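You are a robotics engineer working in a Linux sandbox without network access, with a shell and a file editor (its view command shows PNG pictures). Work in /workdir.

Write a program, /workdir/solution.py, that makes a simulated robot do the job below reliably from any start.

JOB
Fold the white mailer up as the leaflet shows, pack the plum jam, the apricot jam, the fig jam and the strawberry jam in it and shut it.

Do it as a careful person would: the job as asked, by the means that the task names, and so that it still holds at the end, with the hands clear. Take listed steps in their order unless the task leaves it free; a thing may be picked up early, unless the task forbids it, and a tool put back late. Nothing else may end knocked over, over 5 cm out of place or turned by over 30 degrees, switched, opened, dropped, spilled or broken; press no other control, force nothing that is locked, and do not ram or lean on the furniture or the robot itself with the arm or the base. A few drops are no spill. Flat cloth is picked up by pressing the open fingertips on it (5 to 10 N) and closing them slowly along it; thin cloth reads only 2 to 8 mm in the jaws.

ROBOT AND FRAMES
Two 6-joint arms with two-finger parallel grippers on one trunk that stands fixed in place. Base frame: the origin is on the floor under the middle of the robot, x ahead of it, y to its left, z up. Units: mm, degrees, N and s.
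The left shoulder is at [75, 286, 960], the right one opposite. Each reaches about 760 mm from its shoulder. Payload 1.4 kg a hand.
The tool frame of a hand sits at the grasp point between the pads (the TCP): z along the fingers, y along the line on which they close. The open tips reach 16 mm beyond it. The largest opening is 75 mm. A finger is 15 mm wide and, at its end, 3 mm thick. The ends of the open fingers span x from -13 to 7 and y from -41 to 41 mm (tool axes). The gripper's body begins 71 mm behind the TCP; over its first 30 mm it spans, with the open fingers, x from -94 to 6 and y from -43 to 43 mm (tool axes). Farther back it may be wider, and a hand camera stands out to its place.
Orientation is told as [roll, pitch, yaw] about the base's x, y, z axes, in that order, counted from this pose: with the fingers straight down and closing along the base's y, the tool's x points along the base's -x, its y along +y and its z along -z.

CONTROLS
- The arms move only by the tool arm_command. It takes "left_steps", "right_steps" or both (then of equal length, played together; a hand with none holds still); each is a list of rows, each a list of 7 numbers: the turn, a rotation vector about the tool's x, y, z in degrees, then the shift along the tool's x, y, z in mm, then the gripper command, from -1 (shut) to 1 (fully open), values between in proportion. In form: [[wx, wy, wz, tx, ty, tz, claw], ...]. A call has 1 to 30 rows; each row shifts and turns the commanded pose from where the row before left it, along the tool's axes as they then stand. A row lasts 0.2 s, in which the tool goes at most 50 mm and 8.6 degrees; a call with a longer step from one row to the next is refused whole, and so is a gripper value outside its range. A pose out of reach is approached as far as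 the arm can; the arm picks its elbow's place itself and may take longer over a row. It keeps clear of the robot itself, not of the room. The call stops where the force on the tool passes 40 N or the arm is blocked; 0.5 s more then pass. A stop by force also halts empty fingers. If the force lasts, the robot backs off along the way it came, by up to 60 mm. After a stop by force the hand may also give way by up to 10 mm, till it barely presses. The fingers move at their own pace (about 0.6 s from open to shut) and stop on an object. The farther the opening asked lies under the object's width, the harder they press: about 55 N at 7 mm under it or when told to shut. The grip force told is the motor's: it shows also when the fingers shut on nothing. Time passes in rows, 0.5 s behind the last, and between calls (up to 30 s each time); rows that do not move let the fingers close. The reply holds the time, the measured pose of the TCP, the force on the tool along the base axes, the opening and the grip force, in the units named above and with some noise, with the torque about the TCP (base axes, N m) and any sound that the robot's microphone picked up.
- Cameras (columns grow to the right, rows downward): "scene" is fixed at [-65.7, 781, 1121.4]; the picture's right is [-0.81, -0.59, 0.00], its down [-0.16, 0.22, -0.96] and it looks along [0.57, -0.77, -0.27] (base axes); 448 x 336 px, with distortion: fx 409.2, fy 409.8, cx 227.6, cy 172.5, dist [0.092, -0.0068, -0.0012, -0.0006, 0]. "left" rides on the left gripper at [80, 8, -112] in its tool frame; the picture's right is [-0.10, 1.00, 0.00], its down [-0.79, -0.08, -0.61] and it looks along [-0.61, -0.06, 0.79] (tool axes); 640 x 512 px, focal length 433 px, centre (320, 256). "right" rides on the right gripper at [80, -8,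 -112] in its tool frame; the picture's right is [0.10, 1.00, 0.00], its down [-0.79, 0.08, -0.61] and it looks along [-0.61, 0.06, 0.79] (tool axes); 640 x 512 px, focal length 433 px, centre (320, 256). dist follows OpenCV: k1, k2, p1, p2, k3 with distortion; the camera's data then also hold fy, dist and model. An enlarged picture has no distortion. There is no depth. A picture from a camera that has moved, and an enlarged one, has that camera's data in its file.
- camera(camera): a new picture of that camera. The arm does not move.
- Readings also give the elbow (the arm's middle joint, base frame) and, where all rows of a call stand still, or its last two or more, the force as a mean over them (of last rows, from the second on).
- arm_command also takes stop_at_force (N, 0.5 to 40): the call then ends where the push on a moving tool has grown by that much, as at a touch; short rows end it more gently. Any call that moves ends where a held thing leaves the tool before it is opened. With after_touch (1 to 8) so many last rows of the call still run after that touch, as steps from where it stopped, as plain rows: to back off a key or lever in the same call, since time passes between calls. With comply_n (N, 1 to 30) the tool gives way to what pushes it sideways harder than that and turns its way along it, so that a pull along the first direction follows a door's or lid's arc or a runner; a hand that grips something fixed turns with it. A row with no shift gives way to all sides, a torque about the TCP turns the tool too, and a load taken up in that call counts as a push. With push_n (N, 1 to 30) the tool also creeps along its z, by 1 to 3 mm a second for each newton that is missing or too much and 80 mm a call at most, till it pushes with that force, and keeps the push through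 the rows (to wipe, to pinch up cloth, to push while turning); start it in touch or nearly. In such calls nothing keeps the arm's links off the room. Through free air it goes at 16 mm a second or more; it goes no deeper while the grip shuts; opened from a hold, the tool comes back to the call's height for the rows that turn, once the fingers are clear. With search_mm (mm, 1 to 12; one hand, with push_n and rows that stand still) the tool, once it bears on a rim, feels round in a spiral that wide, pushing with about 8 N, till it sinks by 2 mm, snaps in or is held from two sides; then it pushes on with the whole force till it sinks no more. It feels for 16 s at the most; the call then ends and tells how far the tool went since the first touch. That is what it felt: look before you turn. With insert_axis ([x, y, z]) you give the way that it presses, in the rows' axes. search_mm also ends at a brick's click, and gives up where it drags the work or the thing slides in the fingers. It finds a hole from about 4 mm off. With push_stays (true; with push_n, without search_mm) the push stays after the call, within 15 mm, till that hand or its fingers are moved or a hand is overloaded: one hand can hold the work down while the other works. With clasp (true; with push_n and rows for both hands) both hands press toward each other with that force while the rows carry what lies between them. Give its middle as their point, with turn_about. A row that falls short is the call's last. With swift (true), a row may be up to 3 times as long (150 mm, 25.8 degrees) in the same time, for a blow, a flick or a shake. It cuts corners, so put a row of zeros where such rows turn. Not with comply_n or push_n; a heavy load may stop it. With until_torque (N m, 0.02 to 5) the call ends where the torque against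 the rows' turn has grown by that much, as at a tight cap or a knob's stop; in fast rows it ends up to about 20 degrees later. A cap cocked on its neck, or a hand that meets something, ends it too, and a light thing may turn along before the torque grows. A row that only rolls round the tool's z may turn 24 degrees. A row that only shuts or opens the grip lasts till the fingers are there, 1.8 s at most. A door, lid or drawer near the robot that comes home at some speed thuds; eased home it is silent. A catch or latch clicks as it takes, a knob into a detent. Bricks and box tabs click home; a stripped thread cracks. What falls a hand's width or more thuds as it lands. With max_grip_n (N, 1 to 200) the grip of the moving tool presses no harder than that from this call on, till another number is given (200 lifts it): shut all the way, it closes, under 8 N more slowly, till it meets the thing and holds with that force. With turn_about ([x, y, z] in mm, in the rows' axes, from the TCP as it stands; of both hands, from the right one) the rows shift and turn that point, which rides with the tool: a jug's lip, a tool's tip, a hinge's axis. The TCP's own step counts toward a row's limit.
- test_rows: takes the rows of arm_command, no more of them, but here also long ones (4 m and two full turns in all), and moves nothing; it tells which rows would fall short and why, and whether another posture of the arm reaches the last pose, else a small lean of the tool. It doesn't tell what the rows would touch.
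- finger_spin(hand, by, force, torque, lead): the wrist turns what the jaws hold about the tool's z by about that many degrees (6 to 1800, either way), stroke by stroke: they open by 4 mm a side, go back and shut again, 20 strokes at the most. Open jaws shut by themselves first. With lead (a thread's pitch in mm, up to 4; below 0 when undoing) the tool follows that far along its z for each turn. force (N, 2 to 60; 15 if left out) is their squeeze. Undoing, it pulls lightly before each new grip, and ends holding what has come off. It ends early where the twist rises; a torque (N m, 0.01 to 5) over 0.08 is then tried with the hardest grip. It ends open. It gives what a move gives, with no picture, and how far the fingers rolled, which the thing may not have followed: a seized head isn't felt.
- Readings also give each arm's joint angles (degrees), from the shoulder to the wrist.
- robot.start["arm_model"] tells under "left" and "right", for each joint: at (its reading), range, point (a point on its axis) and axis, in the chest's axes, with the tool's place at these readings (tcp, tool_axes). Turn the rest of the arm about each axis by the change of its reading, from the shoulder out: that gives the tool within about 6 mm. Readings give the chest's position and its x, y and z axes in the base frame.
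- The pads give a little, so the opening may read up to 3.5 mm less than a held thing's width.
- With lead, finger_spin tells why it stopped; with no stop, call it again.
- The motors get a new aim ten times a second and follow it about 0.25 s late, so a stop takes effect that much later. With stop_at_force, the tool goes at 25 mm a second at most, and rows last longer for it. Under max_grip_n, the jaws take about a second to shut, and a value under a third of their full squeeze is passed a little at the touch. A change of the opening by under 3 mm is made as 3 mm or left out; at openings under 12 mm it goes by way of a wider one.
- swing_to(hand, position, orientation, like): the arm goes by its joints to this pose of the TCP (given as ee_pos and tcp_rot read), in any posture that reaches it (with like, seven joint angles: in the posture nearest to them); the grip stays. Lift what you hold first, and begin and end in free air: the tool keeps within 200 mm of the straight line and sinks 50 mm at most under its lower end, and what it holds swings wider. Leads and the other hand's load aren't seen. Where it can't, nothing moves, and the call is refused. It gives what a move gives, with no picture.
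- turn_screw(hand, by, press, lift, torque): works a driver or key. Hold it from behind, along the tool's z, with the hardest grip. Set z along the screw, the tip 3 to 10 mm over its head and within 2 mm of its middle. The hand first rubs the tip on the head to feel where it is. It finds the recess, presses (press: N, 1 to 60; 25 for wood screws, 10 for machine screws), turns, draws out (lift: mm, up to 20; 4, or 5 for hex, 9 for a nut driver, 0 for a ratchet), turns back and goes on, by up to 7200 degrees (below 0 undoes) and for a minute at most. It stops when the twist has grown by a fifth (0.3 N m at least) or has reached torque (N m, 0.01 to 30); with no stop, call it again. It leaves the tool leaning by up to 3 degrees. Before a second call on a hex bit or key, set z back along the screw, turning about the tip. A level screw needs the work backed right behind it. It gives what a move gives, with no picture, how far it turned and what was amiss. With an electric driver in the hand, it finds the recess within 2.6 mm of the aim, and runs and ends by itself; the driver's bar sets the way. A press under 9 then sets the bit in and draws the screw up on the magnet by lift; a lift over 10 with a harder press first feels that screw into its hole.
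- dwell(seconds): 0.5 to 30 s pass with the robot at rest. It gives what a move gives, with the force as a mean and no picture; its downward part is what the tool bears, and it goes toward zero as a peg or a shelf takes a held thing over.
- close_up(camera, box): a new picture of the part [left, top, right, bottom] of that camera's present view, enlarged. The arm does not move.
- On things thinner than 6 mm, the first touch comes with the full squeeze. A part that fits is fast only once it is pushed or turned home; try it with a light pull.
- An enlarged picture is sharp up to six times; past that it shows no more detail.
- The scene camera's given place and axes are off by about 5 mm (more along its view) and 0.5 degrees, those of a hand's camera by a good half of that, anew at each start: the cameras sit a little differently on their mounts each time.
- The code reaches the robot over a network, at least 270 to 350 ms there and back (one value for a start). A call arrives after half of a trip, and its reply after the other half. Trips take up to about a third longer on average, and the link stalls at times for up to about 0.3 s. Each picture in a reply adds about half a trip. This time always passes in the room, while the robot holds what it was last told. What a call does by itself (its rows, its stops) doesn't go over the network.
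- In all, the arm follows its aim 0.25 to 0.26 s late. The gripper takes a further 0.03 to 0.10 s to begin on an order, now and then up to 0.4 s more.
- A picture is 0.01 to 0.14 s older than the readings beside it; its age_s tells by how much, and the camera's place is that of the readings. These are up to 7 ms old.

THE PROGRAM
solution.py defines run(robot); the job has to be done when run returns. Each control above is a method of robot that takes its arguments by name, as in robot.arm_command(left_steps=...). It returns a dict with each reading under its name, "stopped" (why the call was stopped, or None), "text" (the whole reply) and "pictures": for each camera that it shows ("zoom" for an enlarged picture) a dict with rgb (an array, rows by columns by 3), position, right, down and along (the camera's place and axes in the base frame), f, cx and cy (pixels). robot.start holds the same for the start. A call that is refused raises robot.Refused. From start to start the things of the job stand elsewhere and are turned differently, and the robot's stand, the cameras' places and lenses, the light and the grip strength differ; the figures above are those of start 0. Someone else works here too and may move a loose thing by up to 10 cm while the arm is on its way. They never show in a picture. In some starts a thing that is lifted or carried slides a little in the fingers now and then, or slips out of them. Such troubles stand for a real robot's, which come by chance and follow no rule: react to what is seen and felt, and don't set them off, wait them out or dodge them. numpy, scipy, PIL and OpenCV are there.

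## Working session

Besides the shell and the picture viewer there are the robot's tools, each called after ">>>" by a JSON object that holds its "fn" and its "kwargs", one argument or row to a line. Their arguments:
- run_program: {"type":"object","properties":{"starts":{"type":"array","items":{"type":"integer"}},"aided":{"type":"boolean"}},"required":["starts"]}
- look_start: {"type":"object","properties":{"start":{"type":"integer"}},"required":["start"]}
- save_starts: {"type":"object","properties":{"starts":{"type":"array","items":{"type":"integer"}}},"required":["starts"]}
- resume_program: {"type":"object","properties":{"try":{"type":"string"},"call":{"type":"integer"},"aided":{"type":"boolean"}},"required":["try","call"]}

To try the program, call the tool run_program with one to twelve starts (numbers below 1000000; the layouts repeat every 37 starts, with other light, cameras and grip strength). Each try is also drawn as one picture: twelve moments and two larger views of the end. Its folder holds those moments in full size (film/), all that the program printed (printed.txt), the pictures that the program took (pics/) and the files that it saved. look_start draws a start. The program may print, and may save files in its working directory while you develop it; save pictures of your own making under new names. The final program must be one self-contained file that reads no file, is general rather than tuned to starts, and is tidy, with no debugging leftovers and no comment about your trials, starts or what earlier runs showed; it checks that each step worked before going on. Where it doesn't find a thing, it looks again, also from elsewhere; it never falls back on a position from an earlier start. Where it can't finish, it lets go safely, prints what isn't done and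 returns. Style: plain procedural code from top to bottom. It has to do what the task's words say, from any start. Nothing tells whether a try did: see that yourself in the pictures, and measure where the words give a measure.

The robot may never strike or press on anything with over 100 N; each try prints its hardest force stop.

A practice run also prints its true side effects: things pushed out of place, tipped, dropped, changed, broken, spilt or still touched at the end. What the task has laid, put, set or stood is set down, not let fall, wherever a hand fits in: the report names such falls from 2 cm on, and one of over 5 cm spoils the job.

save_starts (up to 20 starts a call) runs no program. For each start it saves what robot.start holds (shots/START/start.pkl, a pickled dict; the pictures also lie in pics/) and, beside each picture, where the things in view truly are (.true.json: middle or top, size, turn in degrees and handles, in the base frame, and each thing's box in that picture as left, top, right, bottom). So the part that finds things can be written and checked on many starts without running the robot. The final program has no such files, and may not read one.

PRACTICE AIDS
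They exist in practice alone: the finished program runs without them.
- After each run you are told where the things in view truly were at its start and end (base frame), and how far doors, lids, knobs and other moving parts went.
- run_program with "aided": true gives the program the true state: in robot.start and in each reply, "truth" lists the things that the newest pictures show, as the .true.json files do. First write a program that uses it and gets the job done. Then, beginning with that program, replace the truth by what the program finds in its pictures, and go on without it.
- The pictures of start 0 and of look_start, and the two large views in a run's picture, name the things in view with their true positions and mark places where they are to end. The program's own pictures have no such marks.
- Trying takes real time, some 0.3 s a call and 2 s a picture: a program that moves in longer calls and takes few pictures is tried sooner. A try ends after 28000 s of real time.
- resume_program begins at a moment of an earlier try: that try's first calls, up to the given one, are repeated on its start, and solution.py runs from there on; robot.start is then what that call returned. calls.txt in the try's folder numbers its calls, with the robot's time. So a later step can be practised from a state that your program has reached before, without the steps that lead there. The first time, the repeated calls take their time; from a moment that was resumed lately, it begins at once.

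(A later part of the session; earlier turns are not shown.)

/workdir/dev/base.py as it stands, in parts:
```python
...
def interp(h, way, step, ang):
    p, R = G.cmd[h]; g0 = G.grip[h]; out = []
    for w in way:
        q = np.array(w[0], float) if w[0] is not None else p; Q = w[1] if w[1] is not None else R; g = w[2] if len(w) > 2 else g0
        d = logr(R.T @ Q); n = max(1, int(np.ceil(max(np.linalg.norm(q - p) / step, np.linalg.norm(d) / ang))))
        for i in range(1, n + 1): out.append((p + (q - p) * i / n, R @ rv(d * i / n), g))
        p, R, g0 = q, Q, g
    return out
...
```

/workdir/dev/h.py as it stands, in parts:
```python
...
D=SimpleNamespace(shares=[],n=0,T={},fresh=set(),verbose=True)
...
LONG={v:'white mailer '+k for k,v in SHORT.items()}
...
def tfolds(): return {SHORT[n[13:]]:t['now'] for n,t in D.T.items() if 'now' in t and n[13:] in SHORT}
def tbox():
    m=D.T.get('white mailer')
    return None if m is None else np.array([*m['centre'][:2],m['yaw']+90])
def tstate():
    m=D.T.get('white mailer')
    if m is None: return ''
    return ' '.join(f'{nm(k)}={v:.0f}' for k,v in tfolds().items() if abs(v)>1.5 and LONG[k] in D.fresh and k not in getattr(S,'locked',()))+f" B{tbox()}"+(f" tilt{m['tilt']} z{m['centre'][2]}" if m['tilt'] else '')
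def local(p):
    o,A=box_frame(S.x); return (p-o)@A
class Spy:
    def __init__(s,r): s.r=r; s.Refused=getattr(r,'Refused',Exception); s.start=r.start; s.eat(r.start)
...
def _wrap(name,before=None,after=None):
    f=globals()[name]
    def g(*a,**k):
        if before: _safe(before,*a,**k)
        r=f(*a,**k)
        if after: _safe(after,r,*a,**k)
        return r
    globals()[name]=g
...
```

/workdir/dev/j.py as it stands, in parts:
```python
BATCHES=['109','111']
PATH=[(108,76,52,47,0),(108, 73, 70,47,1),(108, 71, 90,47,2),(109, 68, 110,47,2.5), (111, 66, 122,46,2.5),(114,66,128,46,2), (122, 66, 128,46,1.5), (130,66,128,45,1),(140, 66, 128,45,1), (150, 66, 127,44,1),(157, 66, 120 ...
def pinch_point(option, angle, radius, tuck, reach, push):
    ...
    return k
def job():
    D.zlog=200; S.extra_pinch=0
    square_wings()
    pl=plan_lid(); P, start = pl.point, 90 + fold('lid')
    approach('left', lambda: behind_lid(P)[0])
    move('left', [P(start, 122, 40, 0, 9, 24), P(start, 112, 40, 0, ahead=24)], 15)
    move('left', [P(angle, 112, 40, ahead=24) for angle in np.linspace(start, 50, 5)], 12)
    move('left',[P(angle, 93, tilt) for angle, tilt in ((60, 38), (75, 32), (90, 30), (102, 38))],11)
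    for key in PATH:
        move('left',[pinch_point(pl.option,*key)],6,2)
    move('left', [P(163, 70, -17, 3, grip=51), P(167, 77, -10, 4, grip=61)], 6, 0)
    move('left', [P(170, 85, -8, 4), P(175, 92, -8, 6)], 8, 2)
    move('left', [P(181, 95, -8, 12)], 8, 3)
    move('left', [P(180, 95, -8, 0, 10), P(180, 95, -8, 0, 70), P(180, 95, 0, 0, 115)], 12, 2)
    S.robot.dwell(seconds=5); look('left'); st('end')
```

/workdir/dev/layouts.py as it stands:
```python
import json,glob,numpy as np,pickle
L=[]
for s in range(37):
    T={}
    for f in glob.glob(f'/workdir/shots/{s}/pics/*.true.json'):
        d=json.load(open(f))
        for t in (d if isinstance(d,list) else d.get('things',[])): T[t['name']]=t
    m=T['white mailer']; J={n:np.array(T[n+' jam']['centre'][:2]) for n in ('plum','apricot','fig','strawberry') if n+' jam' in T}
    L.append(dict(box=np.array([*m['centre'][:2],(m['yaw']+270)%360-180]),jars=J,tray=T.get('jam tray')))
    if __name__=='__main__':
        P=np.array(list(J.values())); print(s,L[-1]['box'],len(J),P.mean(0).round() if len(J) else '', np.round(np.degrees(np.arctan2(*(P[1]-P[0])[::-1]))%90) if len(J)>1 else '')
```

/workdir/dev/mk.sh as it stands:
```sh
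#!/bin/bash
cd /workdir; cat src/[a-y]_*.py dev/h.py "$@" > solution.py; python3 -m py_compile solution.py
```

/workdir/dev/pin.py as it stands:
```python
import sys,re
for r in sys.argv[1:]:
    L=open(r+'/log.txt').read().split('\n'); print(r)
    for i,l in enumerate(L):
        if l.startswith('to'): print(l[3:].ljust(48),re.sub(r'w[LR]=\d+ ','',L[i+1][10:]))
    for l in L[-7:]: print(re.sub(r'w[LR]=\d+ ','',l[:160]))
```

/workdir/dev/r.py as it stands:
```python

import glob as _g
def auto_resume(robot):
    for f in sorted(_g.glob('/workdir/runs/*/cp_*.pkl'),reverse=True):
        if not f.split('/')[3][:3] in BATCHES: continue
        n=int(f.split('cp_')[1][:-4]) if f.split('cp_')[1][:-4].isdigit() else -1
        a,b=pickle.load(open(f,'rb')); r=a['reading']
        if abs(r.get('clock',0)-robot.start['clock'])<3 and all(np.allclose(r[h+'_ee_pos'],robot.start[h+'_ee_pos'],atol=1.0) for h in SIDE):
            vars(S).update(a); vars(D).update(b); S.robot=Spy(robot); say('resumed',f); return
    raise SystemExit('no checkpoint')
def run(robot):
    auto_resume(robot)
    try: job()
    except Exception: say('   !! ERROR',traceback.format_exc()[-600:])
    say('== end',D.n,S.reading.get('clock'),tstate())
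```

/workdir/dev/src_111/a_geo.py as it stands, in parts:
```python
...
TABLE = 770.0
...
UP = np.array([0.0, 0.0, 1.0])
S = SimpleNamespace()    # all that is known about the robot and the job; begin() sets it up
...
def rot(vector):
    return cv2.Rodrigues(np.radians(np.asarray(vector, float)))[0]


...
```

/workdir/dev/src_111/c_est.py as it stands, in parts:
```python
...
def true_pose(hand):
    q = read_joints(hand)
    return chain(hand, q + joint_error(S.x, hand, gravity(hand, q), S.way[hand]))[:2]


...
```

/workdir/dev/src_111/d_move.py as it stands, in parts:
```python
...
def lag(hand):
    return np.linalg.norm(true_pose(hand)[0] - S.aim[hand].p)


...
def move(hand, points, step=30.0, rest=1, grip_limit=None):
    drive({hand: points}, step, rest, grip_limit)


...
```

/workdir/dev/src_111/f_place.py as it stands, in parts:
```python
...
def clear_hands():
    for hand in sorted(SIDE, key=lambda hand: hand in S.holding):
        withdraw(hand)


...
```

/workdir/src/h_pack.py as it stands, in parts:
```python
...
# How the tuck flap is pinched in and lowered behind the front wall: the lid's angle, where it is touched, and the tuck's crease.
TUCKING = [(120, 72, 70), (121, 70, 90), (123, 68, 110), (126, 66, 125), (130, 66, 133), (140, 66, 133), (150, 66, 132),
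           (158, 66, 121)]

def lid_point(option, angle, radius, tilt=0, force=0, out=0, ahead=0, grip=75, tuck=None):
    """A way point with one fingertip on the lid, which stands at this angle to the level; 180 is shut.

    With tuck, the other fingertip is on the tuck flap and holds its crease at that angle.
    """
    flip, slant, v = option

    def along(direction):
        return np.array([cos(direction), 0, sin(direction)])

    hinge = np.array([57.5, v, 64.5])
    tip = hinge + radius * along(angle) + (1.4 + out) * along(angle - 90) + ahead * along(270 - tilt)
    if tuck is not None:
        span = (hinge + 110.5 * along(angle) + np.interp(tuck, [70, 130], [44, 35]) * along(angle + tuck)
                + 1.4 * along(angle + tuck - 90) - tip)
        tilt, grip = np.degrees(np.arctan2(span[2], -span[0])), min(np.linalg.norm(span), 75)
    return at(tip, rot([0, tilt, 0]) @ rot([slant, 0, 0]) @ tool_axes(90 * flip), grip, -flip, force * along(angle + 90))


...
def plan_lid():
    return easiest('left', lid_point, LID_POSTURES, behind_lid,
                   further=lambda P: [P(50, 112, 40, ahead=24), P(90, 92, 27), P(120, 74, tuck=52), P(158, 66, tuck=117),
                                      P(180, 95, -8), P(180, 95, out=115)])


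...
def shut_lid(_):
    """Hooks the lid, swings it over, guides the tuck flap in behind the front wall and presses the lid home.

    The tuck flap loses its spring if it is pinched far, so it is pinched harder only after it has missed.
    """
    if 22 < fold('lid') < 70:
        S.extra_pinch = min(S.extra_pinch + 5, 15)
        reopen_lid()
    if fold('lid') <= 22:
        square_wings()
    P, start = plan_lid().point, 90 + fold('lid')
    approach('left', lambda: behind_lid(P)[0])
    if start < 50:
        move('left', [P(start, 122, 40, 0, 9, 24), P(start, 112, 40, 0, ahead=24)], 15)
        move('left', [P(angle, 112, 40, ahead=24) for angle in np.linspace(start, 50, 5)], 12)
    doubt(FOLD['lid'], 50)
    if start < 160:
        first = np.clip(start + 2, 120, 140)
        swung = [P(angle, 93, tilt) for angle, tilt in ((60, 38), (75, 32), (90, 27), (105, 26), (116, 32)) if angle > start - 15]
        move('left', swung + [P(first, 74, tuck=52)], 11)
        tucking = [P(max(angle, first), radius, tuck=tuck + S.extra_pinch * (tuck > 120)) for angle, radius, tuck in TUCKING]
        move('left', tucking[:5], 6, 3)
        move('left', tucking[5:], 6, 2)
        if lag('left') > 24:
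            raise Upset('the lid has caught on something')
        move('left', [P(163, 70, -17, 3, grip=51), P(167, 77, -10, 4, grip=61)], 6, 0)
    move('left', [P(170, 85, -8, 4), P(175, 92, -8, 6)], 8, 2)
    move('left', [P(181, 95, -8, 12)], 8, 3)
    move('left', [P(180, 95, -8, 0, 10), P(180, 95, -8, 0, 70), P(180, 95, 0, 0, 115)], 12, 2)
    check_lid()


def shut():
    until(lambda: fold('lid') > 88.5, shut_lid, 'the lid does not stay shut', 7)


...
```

```bash
cd /workdir; python3 dev/pin.py runs/115_* runs/116_*
```

```text
runs/115_start271
108 76 52 47 0 plan [  8.  20. 162.] 75           [  9.  19. 160.] F [ 1. -1.  1.] g 74.8 0 lid=16 tuck=65 B[399. 110.  47.]
108 73 70 47 1 plan [  6.  20. 153.] 71           [  6.  20. 151.] F [ 1. -0.  0.] g 71.9 0 lid=19 tuck=71 B[399. 110.  47.]
108 71 90 47 2 plan [  8.  20. 144.] 63           [  6.  21. 142.] F [-0. -0.  1.] g 64.9 1 lid=28 tuck=79 B[399. 110.  47.]
109 68 110 47 2.5 plan [ 10.  20. 135.] 54        [  6.  21. 134.] F [-1. -1.  3.] g 53.6 1 lid=32 tuck=103 B[399. 110.  47.]
111 66 122 46 2.5 plan [ 12.  20. 129.] 46        [  4.  21. 128.] F [-2. -1.  3.] g 46.4 1 lid=36 tuck=116 B[399. 110.  47.]
114 66 128 46 2 plan [ 11.  20. 125.] 42          [  7.  21. 123.] F [-2. -1.  2.] g 42.7 1 lid=43 tuck=104 B[412. 121.  43.]
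122 66 128 46 1.5 plan [  3.  20. 118.] 42        [ -2.  22. 115.] F [-2. -1.  2.] g 42.5 1 lid=50 tuck=101 B[412. 121.  43.]
130 66 128 45 1 plan [ -4.  20. 111.] 42          [ -9.  22. 108.] F [-0.  1.  3.] g 40.8 0 lid=56 tuck=99 B[412. 121.  43.]
140 66 128 45 1 plan [-11.  20.  99.] 42          [-13.  18.  99.] F [-2.  2.  5.] g 41.0 2 lid=62 tuck=99 B[415. 121.  43.]
150 66 127 44 1 plan [-17.  20.  87.] 42          [-14.  12.  97.] F [-4.  4. 11.] g 41.5 4 lid=60 tuck=102 B[420. 120.  43.]
157 66 120 42 1 plan [-22.  20.  79.] 46          [-15.  10.  93.] F [-4.  5. 14.] g 47.1 7 lid=60 tuck=102 B[420. 120.  43.]
  . 488  l [-49.  25.  72.] F [-0. -0. -0.] g 61.5 0 lid=83 tuck=66 B[421. 121.  43.]
  . 489  l [-67.  25.  64.] F [ 1.  1. 10.] g 75.0 1 lid=87 tuck=47 B[421. 120.  43.]
  . 490  l [-65.  27.  56.] F [-3. 10. 27.] g 75.0 1 lid=88 tuck=22 B[421. 120.  43.]
  . 491  l [-77.  19. 179.] F [-1. -0. -2.] g 74.6 0 lid=37 tuck=46 B[421. 120.  43.]
  . 493 end lid=37 tuck=46 B[421. 120.  43.]
== end 493 1291.4 lid=37 tuck=46 B[421. 120.  43.]

runs/116_start255
108 76 52 47 0 plan [  8.  20. 162.] 75           [  9.  19. 160.] F [0. 0. 1.] g 75.0 0 lid=17 tuck=67 B[393. 107.  53.]
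108 73 70 47 1 plan [  6.  20. 153.] 71           [  6.  19. 153.] F [ 2. -0.  0.] g 72.0 0 lid=19 tuck=69 B[393. 107.  53.]
108 71 90 47 2 plan [  8.  20. 144.] 63           [  6.  20. 143.] F [-0. -2.  2.] g 65.3 1 lid=23 tuck=86 B[393. 107.  53.]
109 68 110 47 2.5 plan [ 10.  20. 135.] 54        [  8.  21. 134.] F [-1. -2.  2.] g 54.0 1 lid=26 tuck=106 B[393. 108.  53.]
111 66 122 46 2.5 plan [ 12.  20. 129.] 46        [  7.  21. 128.] F [-1. -1.  2.] g 46.1 1 lid=29 tuck=119 B[393. 108.  53.]
114 66 128 46 2 plan [ 11.  20. 125.] 42          [  4.  21. 124.] F [-2. -1.  2.] g 43.4 1 lid=33 tuck=123 B[393. 108.  53.]
122 66 128 46 1.5 plan [  3.  20. 118.] 42        [ -4.  21. 116.] F [-2. -1.  2.] g 43.4 1 lid=41 tuck=123 B[393. 108.  53.]
130 66 128 45 1 plan [ -4.  20. 111.] 42          [ -9.  20. 109.] F [-2.  1.  4.] g 40.7 2 lid=46 tuck=125 B[393. 108.  53.]
140 66 128 45 1 plan [-11.  20.  99.] 42          [-16.  20.  97.] F [-1.  0.  2.] g 40.7 2 lid=56 tuck=126 B[394. 108.  53.]
150 66 127 44 1 plan [-17.  20.  87.] 42          [-20.  20.  85.] F [-2.  1.  2.] g 40.7 2 lid=65 tuck=126 B[394. 108.  53.]
157 66 120 42 1 plan [-22.  20.  79.] 46          [-21.  20.  79.] F [-2.  2.  4.] g 43.9 1 lid=69 tuck=122 B[395. 109.  53.]
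  . 480  l [-47.  23.  74.] F [1. 0. 1.] g 61.5 1 lid=79 tuck=99 B[395. 109.  53.]
  . 481  l [-72.  28.  61.] F [ 2. -1.  3.] g 74.8 1 lid=90 tuck=90 B[395. 109.  53.]
  . 482  l [-70.  30.  53.] F [-4.  7. 24.] g 74.8 1 lid=92 tuck=88 B[395. 109.  53.]
  . 483  l [-76.  19. 181.] F [ 1. -0. -1.] g 74.6 0 lid=92 tuck=88 B[395. 109.  53.]
  . 485 end lid=92 tuck=88 B[395. 109.  53.]
== end 485 1301.9 lid=92 tuck=88 B[395. 109.  53.]
```

```bash
cd /workdir; python3 - <<'E'
s=open('dev/j.py').read()
s=s.replace("def job():\n","""def tstate():
    T=tfolds(); b=tbox(); A=rot(b[2]*UP)
    loc=lambda n:((np.array(D.T['white mailer '+n]['centre'])-[*b[:2],TABLE])@A).round()[[0,2]]
    p,R=true_pose('left')
    return f"lid={T['lid']:.0f} tuck={T['tuck']:.0f} back={T['back']:.0f}{'' if LONG['back'] in D.fresh else '?'} L{loc('lid')} T{loc('tuck flap')} B{b} tilt {np.degrees(np.arctan2(*((R[:,1]@A)[[2,0]]))):.0f}"
def job():
""")
s=s.replace("PATH=[(108,76,52,47,0),(108, 73, 70,47,1),(108, 71, 90,47,2),(109, 68, 110,47,2.5), (111, 66, 122,46,2.5),(114,66,128,46,2), (122, 66, 128,46,1.5), (130,66,128,45,1),(140, 66, 128,45,1), (150, 66, 127,44,1),(157, 66, 120,42,1)]",
"PATH=[(108,76,52,47,0),(109, 73, 70,48,0),(111, 72, 80,48,0),(113, 71, 90,48,0),(115, 70, 100,48,0),(116, 68, 110,47,0), (117, 66, 122,46,0),(118,66,130,46,0),(120,66,136,46,0), (130,66,134,45,0),(140, 66, 132,44,0), (150, 66, 130,43,0),(157, 66, 122,42,0)]")
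open('dev/j.py','w').write(s)
E
dev/mk.sh dev/r.py dev/j.py
```

```text
(no output)
```

>>> {"fn": "resume_program", "kwargs": {
  "try": "111_start271",
  "call": 466,
  "aided": true
}}

```text
start 271: the program ran to its end; ended at 1301 s after 29 calls; force stops 0; side effects: none; picture: runs/117_start271/film.png
truly, at the start (base frame, mm): white mailer middle [330.0, 122.0, 771.0], turned -102.0 degrees; plum jam middle [461.0, -255.0, 799.0], turned -137.0 degrees; white mailer inside top [334.0, 121.0, 773.0], turned -102.0 degrees; apricot jam middle [392.0, -297.0, 799.0], turned -161.0 degrees; fig jam middle [434.0, -365.0, 799.0], turned -137.0 degrees; strawberry jam middle [502.0, -324.0, 799.0], turned -161.0 degrees; white mailer right outer wall middle [304.0, 5.0, 771.0], turned to -0.0 degrees (shut 90.0, open 0.0); white mailer right front ear middle [221.0, 33.0, 771.0], turned to -0.0 degrees (shut 90.0, open 0.0); white mailer right wall top middle [297.0, -29.0, 771.0], turned to 0.0 degrees (shut 90.0, open 0.0); white mailer right inner wall middle [290.0, -63.0, 771.0], turned to 0.0 degrees (shut 90.0, open 0.0); white mailer front wall middle [244.0, 141.0, 771.0], turned to 0.0 degrees (shut 90.0, open 0.0); white mailer right back ear middle [392.0, -5.0, 771.0], turned to 0.0 degrees (shut 90.0, open 0.0); white mailer back wall middle [417.0, 103.0, 771.0], turned to -0.0 degrees (shut 90.0, open 0.0); white mailer right lid wing middle [482.0, -14.0, 771.0], turned to 0.0 degrees (shut 90.0, open 0.0); white mailer left front ear middle [268.0, 249.0, 771.0], turned to -0.0 degrees (shut 90.0, open 0.0); white mailer left outer wall middle [356.0, 239.0, 771.0], turned to -0.0 degrees (shut 90.0, open 0.0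)
truly, at the end (base frame, mm): white mailer lid middle [405.0, 113.0, 832.0], turned to 91.5 degrees (shut 90.0, open 0.0); white mailer left wall top middle [342.0, 171.0, 835.0], turned to 88.8 degrees (shut 90.0, open 0.0); white mailer front wall middle [364.0, 71.0, 803.0], turned to 89.3 degrees (shut 90.0, open 0.0); white mailer tuck flap middle [366.0, 73.0, 802.0], turned to 88.1 degrees (shut 90.0, open 0.0); white mailer left outer wall middle [340.0, 174.0, 803.0], turned to 89.6 degrees (shut 90.0, open 0.0); white mailer right wall top middle [466.0, 54.0, 834.0], turned to 90.5 degrees (shut 90.0, open 0.0); white mailer right front ear middle [444.0, 31.0, 802.0], turned to 89.5 degrees (shut 90.0, open 0.0); white mailer right lid wing middle [461.0, 61.0, 809.0], turned to 90.6 degrees (shut 90.0, open 0.0); white mailer right inner wall middle [463.0, 57.0, 803.0], turned to 88.8 degrees (shut 90.0, open 0.0); white mailer back wall middle [443.0, 154.0, 803.0], turned to 90.9 degrees (shut 90.0, open 0.0); white mailer right outer wall middle [468.0, 52.0, 803.0], turned to 89.6 degrees (shut 90.0, open 0.0); jam tray middle [447.0, -310.0, 776.0], turned -149.0 degrees; mailer leaflet middle [747.0, 8.0, 903.0], turned -107.0 degrees
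truly, parts that move: white mailer right outer wall turns from 90 (shut) to 0 (open) degrees: -0 at the start, -0 to 89.6 on the way, 89.6 at the end; white mailer right front ear turns from 90 (shut) to 0 (open) degrees: -0 at the start, -0 to 89.5 on the way, 89.5 at the end; white mailer right wall top turns from 90 (shut) to 0 (open) degrees: 0 at the start, 0 to 91.1 on the way, 90.5 at the end; white mailer right inner wall turns from 90 (shut) to 0 (open) degrees: 0 at the start, 0 to 88.8 on the way, 88.8 at the end; white mailer front wall turns from 90 (shut) to 0 (open) degrees: 0 at the start, 0 to 89.7 on the way, 89.3 at the end; white mailer right back ear turns from 90 (shut) to 0 (open) degrees: 0 at the start, 0 to 89.5 on the way, 89.5 at the end; white mailer back wall turns from 90 (shut) to 0 (open) degrees: -0 at the start, -0 to 91.2 on the way, 90.9 at the end; white mailer right lid wing turns from 90 (shut) to 0 (open) degrees: 0 at the start, 0 to 90.7 on the way, 90.6 at the end
```

```bash
cd /workdir; python3 dev/pin.py runs/117_*
```

```text
runs/117_start271
108 76 52 47 0 plan [  8.  20. 162.] 75           [  9.  19. 159.] F [ 0. -0.  0.] g 74.8 0 lid=16 tuck=65 back=91 L[ 40. 118.] T[ -3. 176.] B[400. 110.  47.] tilt -41
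109 73 70 48 0 plan [  4.  20. 153.] 72           [  2.  19. 152.] F [ 2. -1.  0.] g 71.7 0 lid=21 tuck=68 back=91 L[ 36. 117.] T[-12. 169.] B[400. 110.  47.] tilt -32
111 72 80 48 0 plan [  2.  20. 146.] 68           [ -1.  19. 146.] F [ 1. -1.  2.] g 68.9 0 lid=24 tuck=75 back=91 L[ 33. 115.] T[-18. 161.] B[399. 110.  47.] tilt -25
113 71 90 48 0 plan [  0.  20. 140.] 64           [ -4.  19. 139.] F [ 0. -1.  2.] g 63.1 0 lid=29 tuck=84 back=91 L[ 30. 113.] T[-23. 151.] B[399. 110.  47.] tilt -18
115 70 100 48 0 plan [ -0.  20. 133.] 59          [ -5.  19. 133.] F [ 0. -0.  2.] g 60.2 0 lid=32 tuck=91 back=91 L[ 28. 112.] T[-25. 143.] B[399. 110.  47.] tilt -11
116 68 110 47 0 plan [  2.  20. 129.] 54          [ -5.  19. 129.] F [1. 0. 2.] g 53.7 1 lid=33 tuck=100 back=90 L[ 26. 111.] T[-25. 138.] B[399. 110.  47.] tilt -7
117 66 122 46 0 plan [  6.  20. 124.] 46          [ -4.  19. 123.] F [-2. -1.  2.] g 46.8 1 lid=37 tuck=113 back=90 L[ 23. 109.] T[-25. 129.] B[400. 110.  47.] tilt -3
118 66 130 46 0 plan [  7.  20. 122.] 41          [ -3.  19. 120.] F [-2.  1.  3.] g 40.6 1 lid=40 tuck=121 back=90 L[ 22. 108.] T[-23. 124.] B[400. 110.  47.] tilt 2
120 66 136 46 0 plan [  8.  20. 119.] 37          [ -0.  18. 118.] F [-2. -1.  2.] g 35.4 1 lid=42 tuck=128 back=90 L[ 21. 107.] T[-21. 121.] B[403. 112.  46.] tilt 8
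130 66 134 45 0 plan [ -2.  20. 110.] 38          [ -7.  18. 110.] F [-1.  2.  3.] g 35.9 2 lid=48 tuck=127 back=90 L[ 16. 102.] T[-28. 111.] B[403. 112.  46.] tilt 16
140 66 132 44 0 plan [-10.  20. 100.] 39          [-14.  18.  97.] F [-2.  1.  4.] g 36.7 3 lid=58 tuck=128 back=90 L[11. 94.] T[-33.  96.] B[403. 112.  46.] tilt 24
150 66 130 43 0 plan [-16.  20.  88.] 40          [-18.  18.  86.] F [-1.  0.  3.] g 37.9 2 lid=65 tuck=127 back=91 L[ 6. 88.] T[-39.  84.] B[404. 113.  46.] tilt 33
157 66 122 42 0 plan [-21.  20.  79.] 44          [-21.  18.  79.] F [-0.  2.  4.] g 44.5 2 lid=68 tuck=120 back=90 L[ 6. 85.] T[-42.  78.] B[404. 113.  46.] tilt 35
  . 490  l [-48.  23.  74.] F [ 0. -1.  0.] g 61.4 1 lid=79 tuck=99 back=91 L[ 1. 74.] T[-54.  55.] B[405. 113.  46.] tilt 10
  . 491  l [-73.  30.  59.] F [ 1. -1.  4.] g 75.0 1 lid=91 tuck=88 back=91 L[ 0. 62.] T[-55.  32.] B[404. 113.  47.] tilt 7
  . 492  l [-71.  32.  52.] F [-4.  9. 25.] g 75.0 0 lid=92 tuck=88 back=91 L[ 0. 62.] T[-55.  32.] B[404. 113.  47.] tilt 9
  . 493  l [-75.  18. 180.] F [ 0. -1. -0.] g 75.0 0 lid=92 tuck=88 back=91? L[ 1. 62.] T[-55.  32.] B[404. 113.  47.] tilt 0
  . 495 end lid=92 tuck=88 back=91? L[ 1. 62.] T[-55.  32.] B[404. 113.  47.] tilt 0
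== end 495 1294.6 lid=92 tuck=88 back=91? L[ 1. 62.] T[-55.  32.] B[404. 113.  47.] tilt 0
```

```bash
cd /workdir; cp dev/j.py dev/j_117.py; sed -i 's/(118,66,130,46,0),(120,66,136,46,0), (130,66,134,45,0),(140, 66, 132,44,0), (150, 66, 130,43,0)/(118,66,130,46,0),(120,66,136,46,0),(121,66,145,46,0), (130,66,145,45,0),(140, 66, 140,44,0), (150, 66, 132,43,0)/' dev/j.py; dev/mk.sh dev/r.py dev/j.py
```

```text
(no output)
```

>>> {"fn": "resume_program", "kwargs": {
  "try": "109_start255",
  "call": 459,
  "aided": true
}}

```text
start 255: the program ran to its end; ended at 1315 s after 29 calls; force stops 0; side effects: none; picture: runs/118_start255/film.png
truly, at the start (base frame, mm): white mailer middle [457.0, 271.0, 771.0], turned -81.0 degrees; plum jam middle [424.0, -187.0, 799.0], turned -50.0 degrees; white mailer inside top [461.0, 271.0, 773.0], turned -81.0 degrees; apricot jam middle [462.0, -258.0, 799.0], turned -74.0 degrees; fig jam middle [532.0, -220.0, 799.0], turned -50.0 degrees; strawberry jam middle [494.0, -149.0, 799.0], turned -74.0 degrees; white mailer right front ear middle [388.0, 148.0, 771.0], turned to -0.0 degrees (shut 90.0, open 0.0); white mailer front wall middle [370.0, 257.0, 771.0], turned to 0.0 degrees (shut 90.0, open 0.0); white mailer right outer wall middle [476.0, 152.0, 771.0], turned to -0.0 degrees (shut 90.0, open 0.0); white mailer right wall top middle [481.0, 118.0, 771.0], turned to 0.0 degrees (shut 90.0, open 0.0); white mailer right inner wall middle [486.0, 84.0, 771.0], turned to 0.0 degrees (shut 90.0, open 0.0); white mailer left front ear middle [354.0, 366.0, 771.0], turned to -0.0 degrees (shut 90.0, open 0.0); white mailer right back ear middle [561.0, 175.0, 771.0], turned to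 -0.0 degrees (shut 90.0, open 0.0); white mailer left outer wall middle [439.0, 389.0, 771.0], turned to -0.0 degrees (shut 90.0, open 0.0); white mailer back wall middle [546.0, 284.0, 771.0], turned to -0.0 degrees (shut 90.0, open 0.0); white mailer left wall top middle [434.0, 424.0, 771.0], turned to 0.0 degrees (shut 90.0, open 0.0)
truly, at the end (base frame, mm): white mailer lid middle [395.0, 111.0, 836.0], turned to 87.1 degrees (shut 90.0, open 0.0); white mailer tuck flap middle [361.0, 67.0, 810.0], turned to 92.4 degrees (shut 90.0, open 0.0); white mailer left wall top middle [328.0, 162.0, 835.0], turned to 88.7 degrees (shut 90.0, open 0.0); white mailer front wall middle [360.0, 64.0, 803.0], turned to 89.4 degrees (shut 90.0, open 0.0); white mailer left lid wing middle [333.0, 157.0, 813.0], turned to 89.1 degrees (shut 90.0, open 0.0); white mailer right wall top middle [462.0, 58.0, 834.0], turned to 90.9 degrees (shut 90.0, open 0.0); white mailer left outer wall middle [325.0, 164.0, 803.0], turned to 89.6 degrees (shut 90.0, open 0.0); white mailer right inner wall middle [459.0, 60.0, 803.0], turned to 88.5 degrees (shut 90.0, open 0.0); white mailer back wall middle [430.0, 155.0, 803.0], turned to 90.9 degrees (shut 90.0, open 0.0); white mailer right outer wall middle [465.0, 56.0, 803.0], turned to 89.6 degrees (shut 90.0, open 0.0); jam tray middle [478.0, -203.0, 776.0], turned -62.0 degrees
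truly, parts that move: white mailer right front ear turns from 90 (shut) to 0 (open) degrees: -0 at the start, -0 to -0 on the way, -0 at the end; white mailer front wall turns from 90 (shut) to 0 (open) degrees: 0 at the start, 0 to 89.7 on the way, 89.4 at the end; white mailer right outer wall turns from 90 (shut) to 0 (open) degrees: -0 at the start, -0 to 89.6 on the way, 89.6 at the end; white mailer right wall top turns from 90 (shut) to 0 (open) degrees: 0 at the start, 0 to 91.5 on the way, 90.9 at the end; white mailer right inner wall turns from 90 (shut) to 0 (open) degrees: 0 at the start, 0 to 88.5 on the way, 88.5 at the end; white mailer left front ear turns from 90 (shut) to 0 (open) degrees: -0 at the start, -0 to -0 on the way, -0 at the end; white mailer right back ear turns from 90 (shut) to 0 (open) degrees: -0 at the start, -0 to 89.5 on the way, 89.5 at the end; white mailer left outer wall turns from 90 (shut) to 0 (open) degrees: -0 at the start, -0 to 89.6 on the way, 89.6 at the end
```

```bash
cd /workdir; python3 dev/pin.py runs/118_* | cut -c1-150
```

```text
runs/118_start255
108 76 52 47 0 plan [  8.  20. 162.] 75           [  9.  19. 161.] F [0. 1. 2.] g 75.0 0 lid=16 tuck=67 back=90 L[ 41. 118.] T[ -2. 175.] B[393. 108. 
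109 73 70 48 0 plan [  4.  20. 153.] 72           [  2.  19. 153.] F [ 1. -1. -0.] g 72.0 0 lid=20 tuck=67 back=90 L[ 36. 117.] T[-11. 170.] B[393. 10
111 72 80 48 0 plan [  2.  20. 146.] 68           [ -1.  19. 147.] F [ 0. -1.  1.] g 68.1 0 lid=24 tuck=74 back=90 L[ 33. 115.] T[-19. 161.] B[393. 10
113 71 90 48 0 plan [  0.  20. 140.] 64           [ -4.  20. 141.] F [-0. -2.  1.] g 65.3 0 lid=28 tuck=81 back=90 L[ 30. 114.] T[-24. 153.] B[393. 10
115 70 100 48 0 plan [ -0.  20. 133.] 59          [ -6.  20. 134.] F [-0. -1.  1.] g 60.7 1 lid=31 tuck=90 back=90 L[ 26. 112.] T[-26. 145.] B[393. 10
116 68 110 47 0 plan [  2.  20. 129.] 54          [ -4.  19. 129.] F [-1.  1.  2.] g 53.8 1 lid=33 tuck=100 back=90 L[ 26. 111.] T[-25. 138.] B[393. 1
117 66 122 46 0 plan [  6.  20. 124.] 46          [ -4.  19. 125.] F [-2.  1.  3.] g 46.1 1 lid=36 tuck=111 back=90 L[ 24. 110.] T[-25. 131.] B[393. 1
118 66 130 46 0 plan [  7.  20. 122.] 41          [ -3.  19. 122.] F [-2. -1.  2.] g 41.0 1 lid=39 tuck=120 back=90 L[ 23. 108.] T[-22. 125.] B[393. 1
120 66 136 46 0 plan [  8.  20. 119.] 37          [ -1.  18. 119.] F [-3.  0.  2.] g 35.4 1 lid=40 tuck=127 back=90 L[ 22. 107.] T[-20. 123.] B[395. 1
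121 66 145 46 0 plan [ 10.  20. 118.] 30          [  2.  17. 118.] F [-2.  2.  3.] g 28.9 2 lid=41 tuck=140 back=90 L[ 21. 107.] T[-15. 121.] B[395. 1
130 66 145 45 0 plan [  3.  20. 110.] 30          [ -4.  17. 110.] F [-2.  0.  2.] g 28.9 2 lid=48 tuck=140 back=90 L[ 17. 102.] T[-20. 112.] B[395. 1
140 66 140 44 0 plan [ -7.  20. 100.] 33          [-10.  18. 100.] F [-2.  1.  3.] g 32.2 2 lid=54 tuck=136 back=90 L[13. 97.] T[-28. 102.] B[395. 110
150 66 132 43 0 plan [-15.  20.  88.] 38          [-17.  18.  89.] F [1. 0. 2.] g 36.7 2 lid=62 tuck=131 back=90 L[ 7. 91.] T[-36.  89.] B[396. 110.  
157 66 122 42 0 plan [-21.  20.  79.] 44          [-21.  18.  80.] F [-0.  0.  3.] g 42.9 1 lid=66 tuck=124 back=91 L[ 5. 86.] T[-41.  80.] B[396. 111
  . 483  l [-47.  24.  75.] F [ 1. -0.  0.] g 61.5 1 lid=78 tuck=100 back=91 L[ 1. 75.] T[-53.  57.] B[395. 110.  52.] tilt 11
  . 484  l [-72.  28.  61.] F [1. 1. 4.] g 74.8 1 lid=90 tuck=90 back=91 L[ 0. 64.] T[-55.  35.] B[395. 110.  52.] tilt 8
  . 485  l [-71.  31.  53.] F [-3.  7. 22.] g 74.8 0 lid=92 tuck=88 back=91 L[ 1. 62.] T[-55.  32.] B[395. 110.  52.] tilt 9
  . 486  l [-76.  19. 182.] F [-0. -1. -2.] g 74.8 0 lid=87 tuck=92 back=91? L[ 1. 66.] T[-55.  40.] B[395. 110.  52.] tilt 0
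  . 488 end lid=87 tuck=92 back=91? L[ 1. 66.] T[-55.  40.] B[395. 110.  52.] tilt 0
== end 488 1308.5 lid=87 tuck=92 back=91? L[ 1. 66.] T[-55.  40.] B[395. 110.  52.] tilt 0
```

```bash
cd /workdir; python3 - <<'E'
s=open('src/h_pack.py').read()
old=s[s.index("TUCKING = ["):s.index("def lid_point")]
new='''TUCKING = [(109, 73, 70), (111, 72, 80), (113, 71, 90), (115, 70, 100), (116, 68, 110), (117, 66, 120), (119, 66, 131),
           (130, 66, 131), (140, 66, 131), (150, 66, 129), (157, 66, 120)]


'''
s=s.replace(old,new)
s=s.replace("np.interp(tuck, [70, 130], [44, 35]) * along(angle + tuck)","np.interp(angle, [113, 157], [48, 42]) * along(angle + tuck)")
s=s.replace("P(90, 92, 27), P(120, 74, tuck=52), P(158, 66, tuck=117),","P(90, 93, 30), P(108, 76, tuck=52), P(157, 66, tuck=120),")
old=s[s.index("        first = np.clip(start + 2"):s.index("        if lag('left') > 24")]
new='''        first = np.clip(start + 2, 108, 140)
        swung = [P(angle, 93, tilt) for angle, tilt in ((60, 38), (75, 32), (90, 30), (102, 38), (116, 32))
                 if start - 15 < angle < first]
        move('left', swung + [P(first, 76, tuck=52)], 11)
        tucking = [P(max(angle, first), radius, tuck=tuck + S.extra_pinch * (tuck > 120)) for angle, radius, tuck in TUCKING]
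        move('left', tucking[:7], 4, 3)
        move('left', tucking[7:], 5, 2)
'''
s=s.replace(old,new)
s=s.replace("S.extra_pinch = min(S.extra_pinch + 5, 15)","S.extra_pinch = min(S.extra_pinch + 4, 12)")
open('src/h_pack.py','w').write(s)
E
cat > dev/j.py <<'E'
BATCHES=['109','111']
def job():
    D.zlog=200; S.extra_pinch=0
    shut()
    clear_hands()
E
dev/mk.sh; cat dev/dry.py; cat dev/lid.py
```

```text
"""dry run on the layouts against a fake robot that goes where it is told"""
import sys,os,time,numpy as np
sys.path.insert(0,'/workdir/dev')
from layouts import L
from scipy.spatial.transform import Rotation as Ro
src=open('/workdir/solution.py').read(); os.chdir('/tmp'); exec(src)
LOG=open('/dev/null','w') if not os.environ.get('V') else sys.stdout
st=checkpoint=lambda *a,**k: None
class Fake:
    Refused=KeyError
    def __init__(s):
        s.start=dict(text='',pictures=dict(scene={}),left_ee_pos=[266,68,984],right_ee_pos=[238,-486,983])
        for h in SIDE: s.start.update({h+'_tcp_rot':[0,0,0],h+'_finger_gap':75,h+'_contact_force':[0,0,0],h+'_ft_torque':[0,0,0],h+'_finger_force':8,h+'_joint angles':[0,0,0,90,0,0,0]})
        s.t=0
    def arm_command(s,**k):
        s.t+=1.1+.2*max([len(v) for v in k.values() if isinstance(v,list)]+[0])
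        r=dict(s.start,stopped=None,text='click',clock=s.t)
        for h in SIDE:
            a=S.aim[h]; r[h+'_ee_pos']=a.p; r[h+'_tcp_rot']=Ro.from_matrix(a.R@tool_axes(0)).as_euler('xyz',degrees=True); r[h+'_finger_gap']=a.grip
        return r
    swing_to=arm_command
look=lambda h: None
def see(v):
    for n,k in FOLD.items(): expect(k,92 if 'ear' in n[0] and fold(n)==80 else fold(n),0)
    return True
lids_in=lambda v,m,*a,**k: [np.array(m[:2],float)]
lid_near=lambda v,p: p.copy()
def find_jars():
    if S.pushed:
        az=(np.degrees(np.arctan2(S.tray[1][1,0],S.tray[1][0,0]))+75)%90-75; S.jars=[j+30*heading(az)[:2] for j in S.jars]; OUT.append(f'PUSH{az:.0f}')
def look_round():
    l=L[K]; S.x[BOX]=l['box']; c=card_points(S.x)[:,0]; S.edge=EDGE.get(K,c.min()+float(os.environ.get('E',30))); S.far=max(c.max()+25,S.edge+445); S.jars=list(l['jars'].values()); find_tray()
EDGE={0: 236, 1: 186, 2: 286, 3: 286, 4: 336, 5: 286, 6: 286, 7: 236, 8: 336, 9: 286, 10: 236, 11: 286, 12: 186, 13: 336, 14: 186, 15: 236, 16: 336, 17: 336, 18: 186, 19: 236, 20: 336, 21: 336, 22: 336, 23: 286, 24: 236, 25: 236, 26: 236, 27: 336, 28: 336, 29: 286, 30: 336, 31: 336, 32: 336, 33: 286, 34: 286, 35: 286, 36: 286}
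OUT=[]
def note(n):
    def f(*a,**k):
        p=[x for x in a if isinstance(x,SimpleNamespace)]
        if n in('drag','slide'): OUT.append('>'+'s'*(n=='slide')+','.join(f'{v:.0f}' for v in a[0]))
        elif n=='recover': OUT.append('RECOVER')
        elif p and p[0].score<5: OUT.append(f"{n[:6]}{p[0].hand[0]}{nm(a[1]) if len(a)>1 else ''}:{p[0].score:.0f}")
    return f
check_lid=lambda: None
for n in 'slide drag lift_flap fold_flap press_flap hold_down grip_wall fold_ear roll_over recover'.split(): _wrap(n,note(n))
_wrap('plan_jar',None,lambda r,*a: r.score<5 and OUT.append(f'jar:{r.score:.0f}'))
_wrap('shut_lid',lambda *a: OUT.append(f'lid:{plan_lid().score:.0f}'),lambda *a: expect(FOLD['lid'],90,0))
def _dr(ways,step=30,*a,**k):
    W={h:between(S.aim[h],p,step) for h,p in ways.items()}
    for h,P in W.items():
        o=OTHER[h]
        for i,p in enumerate(P[::2]):
            b=bulks(h,[p]); ob=bulks(o,[W[o][min(2*i,len(W[o])-1)] if o in W else S.aim[o]])
            d=(cdist(b[:,:3],ob[:,:3])-b[:,3:]-ob[:,3]).min(); t=(to_things(b[:,:3])-b[:,3]).min()
            if d<34 or t<-3:
                OUT.append(f"[{[f.name for f in traceback.extract_stack() if f.name not in('g','<lambda>','_dr','move','stroke','_safe')][-1]} {h[0]} {'hands' if d<34 else f'thing{t:.0f}'}]") if True else 0; break
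_wrap('drive',_dr)
for K in map(int,sys.argv[1:] if __name__=='__main__' else []):
    OUT.clear(); t=time.time(); f=Fake(); run(f)
    print(K,f'e{S.edge:.0f} f{S.far:.0f} t{f.t:.0f} cpu{time.time()-t:.0f}',*[o for i,o in enumerate(OUT) if i==0 or o!=OUT[i-1] or o[0]=='>'],flush=True)
import sys,re,numpy as np
for d in sys.argv[1:]:
    t=open(d+'/log.txt').read()
    for part in t.split('shut_lid ')[1:]:
        L=[l for l in part.split('\n') if l.startswith('  . ')]
        o=[];B0=None
        for l in L[:6]:
            g=lambda k:(re.search(k+r'=(-?\d+)',l) or [0,'?'])[1]
            B=np.array([float(v) for v in re.search(r'B\[(.*?)\]',l)[1].split()]); 
            if B0 is None: B0=B
            a=np.radians(B0[2]); du=(B-B0)[:2]@[np.cos(a),np.sin(a)]
            o.append(f"{g('lid')}/{g('tuck')}({du:+.0f})")
        off=re.findall(r'off \[(.*?)\]',part.split('\n  . ')[0])[-1]; off=np.array([float(v) for v in off.split()])
        print(d[5:].replace('_start',' '),part[0],f"off{off[:2]@[np.cos(a),np.sin(a)]:+.0f}",*o)
```

```bash
cd /workdir; (python3 dev/dry.py $(seq 0 2 36) > /tmp/d0.txt 2>&1 &  python3 dev/dry.py $(seq 1 2 35) > /tmp/d1.txt 2>&1; wait); cat /tmp/d0.txt /tmp/d1.txt | sort -n | sed 's/ >[s0-9,-]*//g; s/ e[0-9]* f[0-9]*//; s/cpu[0-9]*//' | cut -c1-170
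```

```text
0 t968  lid:10
1 t982  lid:10
2 t963  lid:10
3 t973  lid:10
4 t992  lid:9
5 t977  lid:10
6 t965  fold_fl:4 lid:10
7 t974  lid:10
8 t1002  lid:9
9 t957  lid:10
10 t963  [fold_ear r thing-4] lid:10
11 t972  lid:10
12 t978  lid:10
13 t974  fold_fl:3 lid:9
14 t974  lid:10
15 t961  lid:10
16 t994  lid:9
17 t990  lid:9
18 t970  lid:10
19 t978  lid:10
20 t978  lid:9
21 t995  [fold_ear r thing-4] lid:9
22 t991  lid:9
23 t967  lid:10
24 t954  lid:10
25 t950  lid:10
26 t973  lid:10
27 t1041  [push_tray r thing-9] PUSH-21 [fold_ear r thing-3] roll_or:4 lid:10
28 t977  lid:9
29 t964  lid:10
30 t990  lid:9
31 t970  lid:9
32 t1010  lid:9
33 t962  lid:10
34 t977  lid:10
35 t960  lid:10
36 t970  lid:10
```

```bash
cd /workdir; cat > dev/j.py <<'E'
BATCHES=['109','111']
_wrap('reopen_lid',None,lambda r: setattr(S,'extra_pinch',max(S.extra_pinch,4)))
def job():
    D.zlog=130; S.extra_pinch=-22
    shut()
    clear_hands()
E
dev/mk.sh dev/r.py dev/j.py
```

```text
(no output)
```

>>> {"fn": "resume_program", "kwargs": {
  "try": "111_start271",
  "call": 466,
  "aided": true
}}

```text
start 271: the program ran to its end; ended at 1384 s after 49 calls; force stops 0; side effects: none; picture: runs/119_start271/film.png
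truly, at the start (base frame, mm): white mailer middle [330.0, 122.0, 771.0], turned -102.0 degrees; plum jam middle [461.0, -255.0, 799.0], turned -137.0 degrees; white mailer inside top [334.0, 121.0, 773.0], turned -102.0 degrees; apricot jam middle [392.0, -297.0, 799.0], turned -161.0 degrees; fig jam middle [434.0, -365.0, 799.0], turned -137.0 degrees; strawberry jam middle [502.0, -324.0, 799.0], turned -161.0 degrees; white mailer right outer wall middle [304.0, 5.0, 771.0], turned to -0.0 degrees (shut 90.0, open 0.0); white mailer right front ear middle [221.0, 33.0, 771.0], turned to -0.0 degrees (shut 90.0, open 0.0); white mailer right wall top middle [297.0, -29.0, 771.0], turned to 0.0 degrees (shut 90.0, open 0.0); white mailer right inner wall middle [290.0, -63.0, 771.0], turned to 0.0 degrees (shut 90.0, open 0.0); white mailer front wall middle [244.0, 141.0, 771.0], turned to 0.0 degrees (shut 90.0, open 0.0); white mailer right back ear middle [392.0, -5.0, 771.0], turned to 0.0 degrees (shut 90.0, open 0.0); white mailer back wall middle [417.0, 103.0, 771.0], turned to -0.0 degrees (shut 90.0, open 0.0); white mailer right lid wing middle [482.0, -14.0, 771.0], turned to 0.0 degrees (shut 90.0, open 0.0); white mailer left front ear middle [268.0, 249.0, 771.0], turned to -0.0 degrees (shut 90.0, open 0.0); white mailer left outer wall middle [356.0, 239.0, 771.0], turned to -0.0 degrees (shut 90.0, open 0.0)
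truly, at the end (base frame, mm): white mailer left wall top middle [355.0, 179.0, 835.0], turned to 88.5 degrees (shut 90.0, open 0.0); white mailer left lid wing middle [362.0, 175.0, 809.0], turned to 89.1 degrees (shut 90.0, open 0.0); white mailer lid middle [418.0, 122.0, 832.0], turned to 91.5 degrees (shut 90.0, open 0.0); white mailer left outer wall middle [353.0, 182.0, 803.0], turned to 89.6 degrees (shut 90.0, open 0.0); white mailer back wall middle [457.0, 163.0, 803.0], turned to 90.9 degrees (shut 90.0, open 0.0); white mailer tuck flap middle [380.0, 81.0, 802.0], turned to 88.1 degrees (shut 90.0, open 0.0); white mailer front wall middle [378.0, 79.0, 803.0], turned to 89.4 degrees (shut 90.0, open 0.0); white mailer right wall top middle [480.0, 63.0, 835.0], turned to 90.1 degrees (shut 90.0, open 0.0); white mailer right inner wall middle [477.0, 66.0, 804.0], turned to 89.2 degrees (shut 90.0, open 0.0); white mailer right outer wall middle [482.0, 61.0, 803.0], turned to 89.6 degrees (shut 90.0, open 0.0); jam tray middle [447.0, -310.0, 776.0], turned -149.0 degrees; mailer leaflet middle [747.0, 8.0, 903.0], turned -107.0 degrees
truly, parts that move: white mailer right outer wall turns from 90 (shut) to 0 (open) degrees: -0 at the start, -0 to 89.6 on the way, 89.6 at the end; white mailer right front ear turns from 90 (shut) to 0 (open) degrees: -0 at the start, -0 to -0 on the way, -0 at the end; white mailer right wall top turns from 90 (shut) to 0 (open) degrees: 0 at the start, 0 to 91.1 on the way, 90.1 at the end; white mailer right inner wall turns from 90 (shut) to 0 (open) degrees: 0 at the start, 0 to 89.2 on the way, 89.2 at the end; white mailer front wall turns from 90 (shut) to 0 (open) degrees: 0 at the start, 0 to 91.2 on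 the way, 89.4 at the end; white mailer right back ear turns from 90 (shut) to 0 (open) degrees: 0 at the start, 0 to 89.5 on the way, 89.5 at the end; white mailer back wall turns from 90 (shut) to 0 (open) degrees: -0 at the start, -0 to 91.2 on the way, 90.9 at the end; white mailer right lid wing turns from 90 (shut) to 0 (open) degrees: 0 at the start, 0 to 90.7 on the way, 90.6 at the end
```

```bash
cd /workdir; cut -c1-170 runs/119_start271/log.txt | sed 's/w[LR]=[0-9]* //g'
```

```text
resumed /workdir/runs/111_start271/cp_466.pkl
== 466 t1229 shut [402. 114.  49.]
== 466 t1229 shut_lid 0 [402. 114.  49.]
  fit 470 l [0.8]  moved [-2.  1.  0.] off [5. 4. 0.] tuck=67~3/64 wL=89~1/88 wR=91~2/91
  fit 473 l [0.65]  moved [-0.  1.  1.] off [6. 2. 1.]
  . 474  l [122.  20.  94.] F [ 3.  0. -1.] g 74.8 0 lid=-74 tuck=70 B[399. 110.  47.]
  . 479  l [-27.  17.  76.] F [-1.  0.  2.] g 45.6 0 lid=75 tuck=89 B[413. 119.  45.]
  . 480  l [-48.  23.  73.] F [1. 1. 1.] g 61.0 1 lid=82 tuck=65 B[413. 119.  45.]
  . 481  l [-65.  24.  64.] F [ 1.  3. 11.] g 75.0 1 lid=87 tuck=47 B[413. 119.  45.]
  . 482  l [-64.  27.  56.] F [-3.  9. 27.] g 75.0 0 lid=87 tuck=29 B[413. 119.  45.]
  fit 485 l [0.6]  moved [-18.   4.  -1.] off [ 2. -1.  1.] lid=40~0/38 tuck=65~2/51WRONG
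  fit 487 l [0.6, 0.6, 0.62]  moved [-5.  0.  0.] off [6. 2. 1.] lid=40~0/38 tuck=65~2/51WRONG
  fit 490 l [0.64]  moved [ 2. -1.  0.] off [4. 1. 1.] lid=88~40/38 tuck=65~2/51WRONG
  lid seen at 37.0 lid=38 tuck=51 B[413. 119.  45.]
== 490 t1305 shut_lid 1 [417. 120.  46.]
== 490 t1305 reopen_lid [417. 120.  46.]
  fit 492 l [0.59, 0.55, 0.56]  moved [ 6.  2. -1.] off [ 1. -4.  1.] tuck=63~2/51WRONG
  fit 496 l [0.68]  moved [-7. -2.  1.] off [6. 2. 1.] lid=9~0/10 tuck=70~1/69
  fit 498 l [0.74]  moved [-2. -0.  0.] off [6. 3. 0.] tuck=71~1/69 wL=93~1/88 wR=87~4/91
  fit 500 l [0.86]  moved [-2.  0. -0.] off [8. 4. 0.] wR=87~4/91
  . 504  l [-21.  -3.  79.] F [-1.  1.  4.] g 44.4 3 lid=68 tuck=118 B[419. 122.  47.]
  . 505  l [-48.   2.  73.] F [ 1. -1.  1.] g 61.2 1 lid=79 tuck=99 B[418. 122.  47.]
  . 506  l [-74.   8.  60.] F [1. 1. 2.] g 75.0 0 lid=90 tuck=90 B[418. 121.  47.]
  . 507  l [-74.  10.  54.] F [-3.  5. 22.] g 74.8 0 lid=92 tuck=88 B[418. 121.  47.]
  fit 510 l [0.53, 0.52, 0.52]  moved [4. 3. 0.] off [4. 1. 0.] lid=85~1/92WRONG tuck=70~2/88WRONG wR=87~4/91
  fit 512 l [0.76]  moved [-2.  2.  0.] off [7. 2. 1.] lid=45~0/92WRONG tuck=71~2/88WRONG wR=87~4/91?
  fit 515 l [0.9]  moved [ 0. -0.  0.] off [5. 2. 0.] lid=88~40/92 tuck=71~2/88WRONG wR=87~4/91
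  lid seen at 93.0 lid=92 tuck=88 B[418. 121.  47.]
== end 515 1383.1 lid=92 tuck=88 B[418. 121.  47.]
```

```bash
cd /workdir; cp -r src dev/src_120; cat > dev/z.py <<'E'
_wrap('shut_lid',lambda *a: setattr(D,'zlog',140))
E
dev/mk.sh dev/z.py
```

```text
(no output)
```

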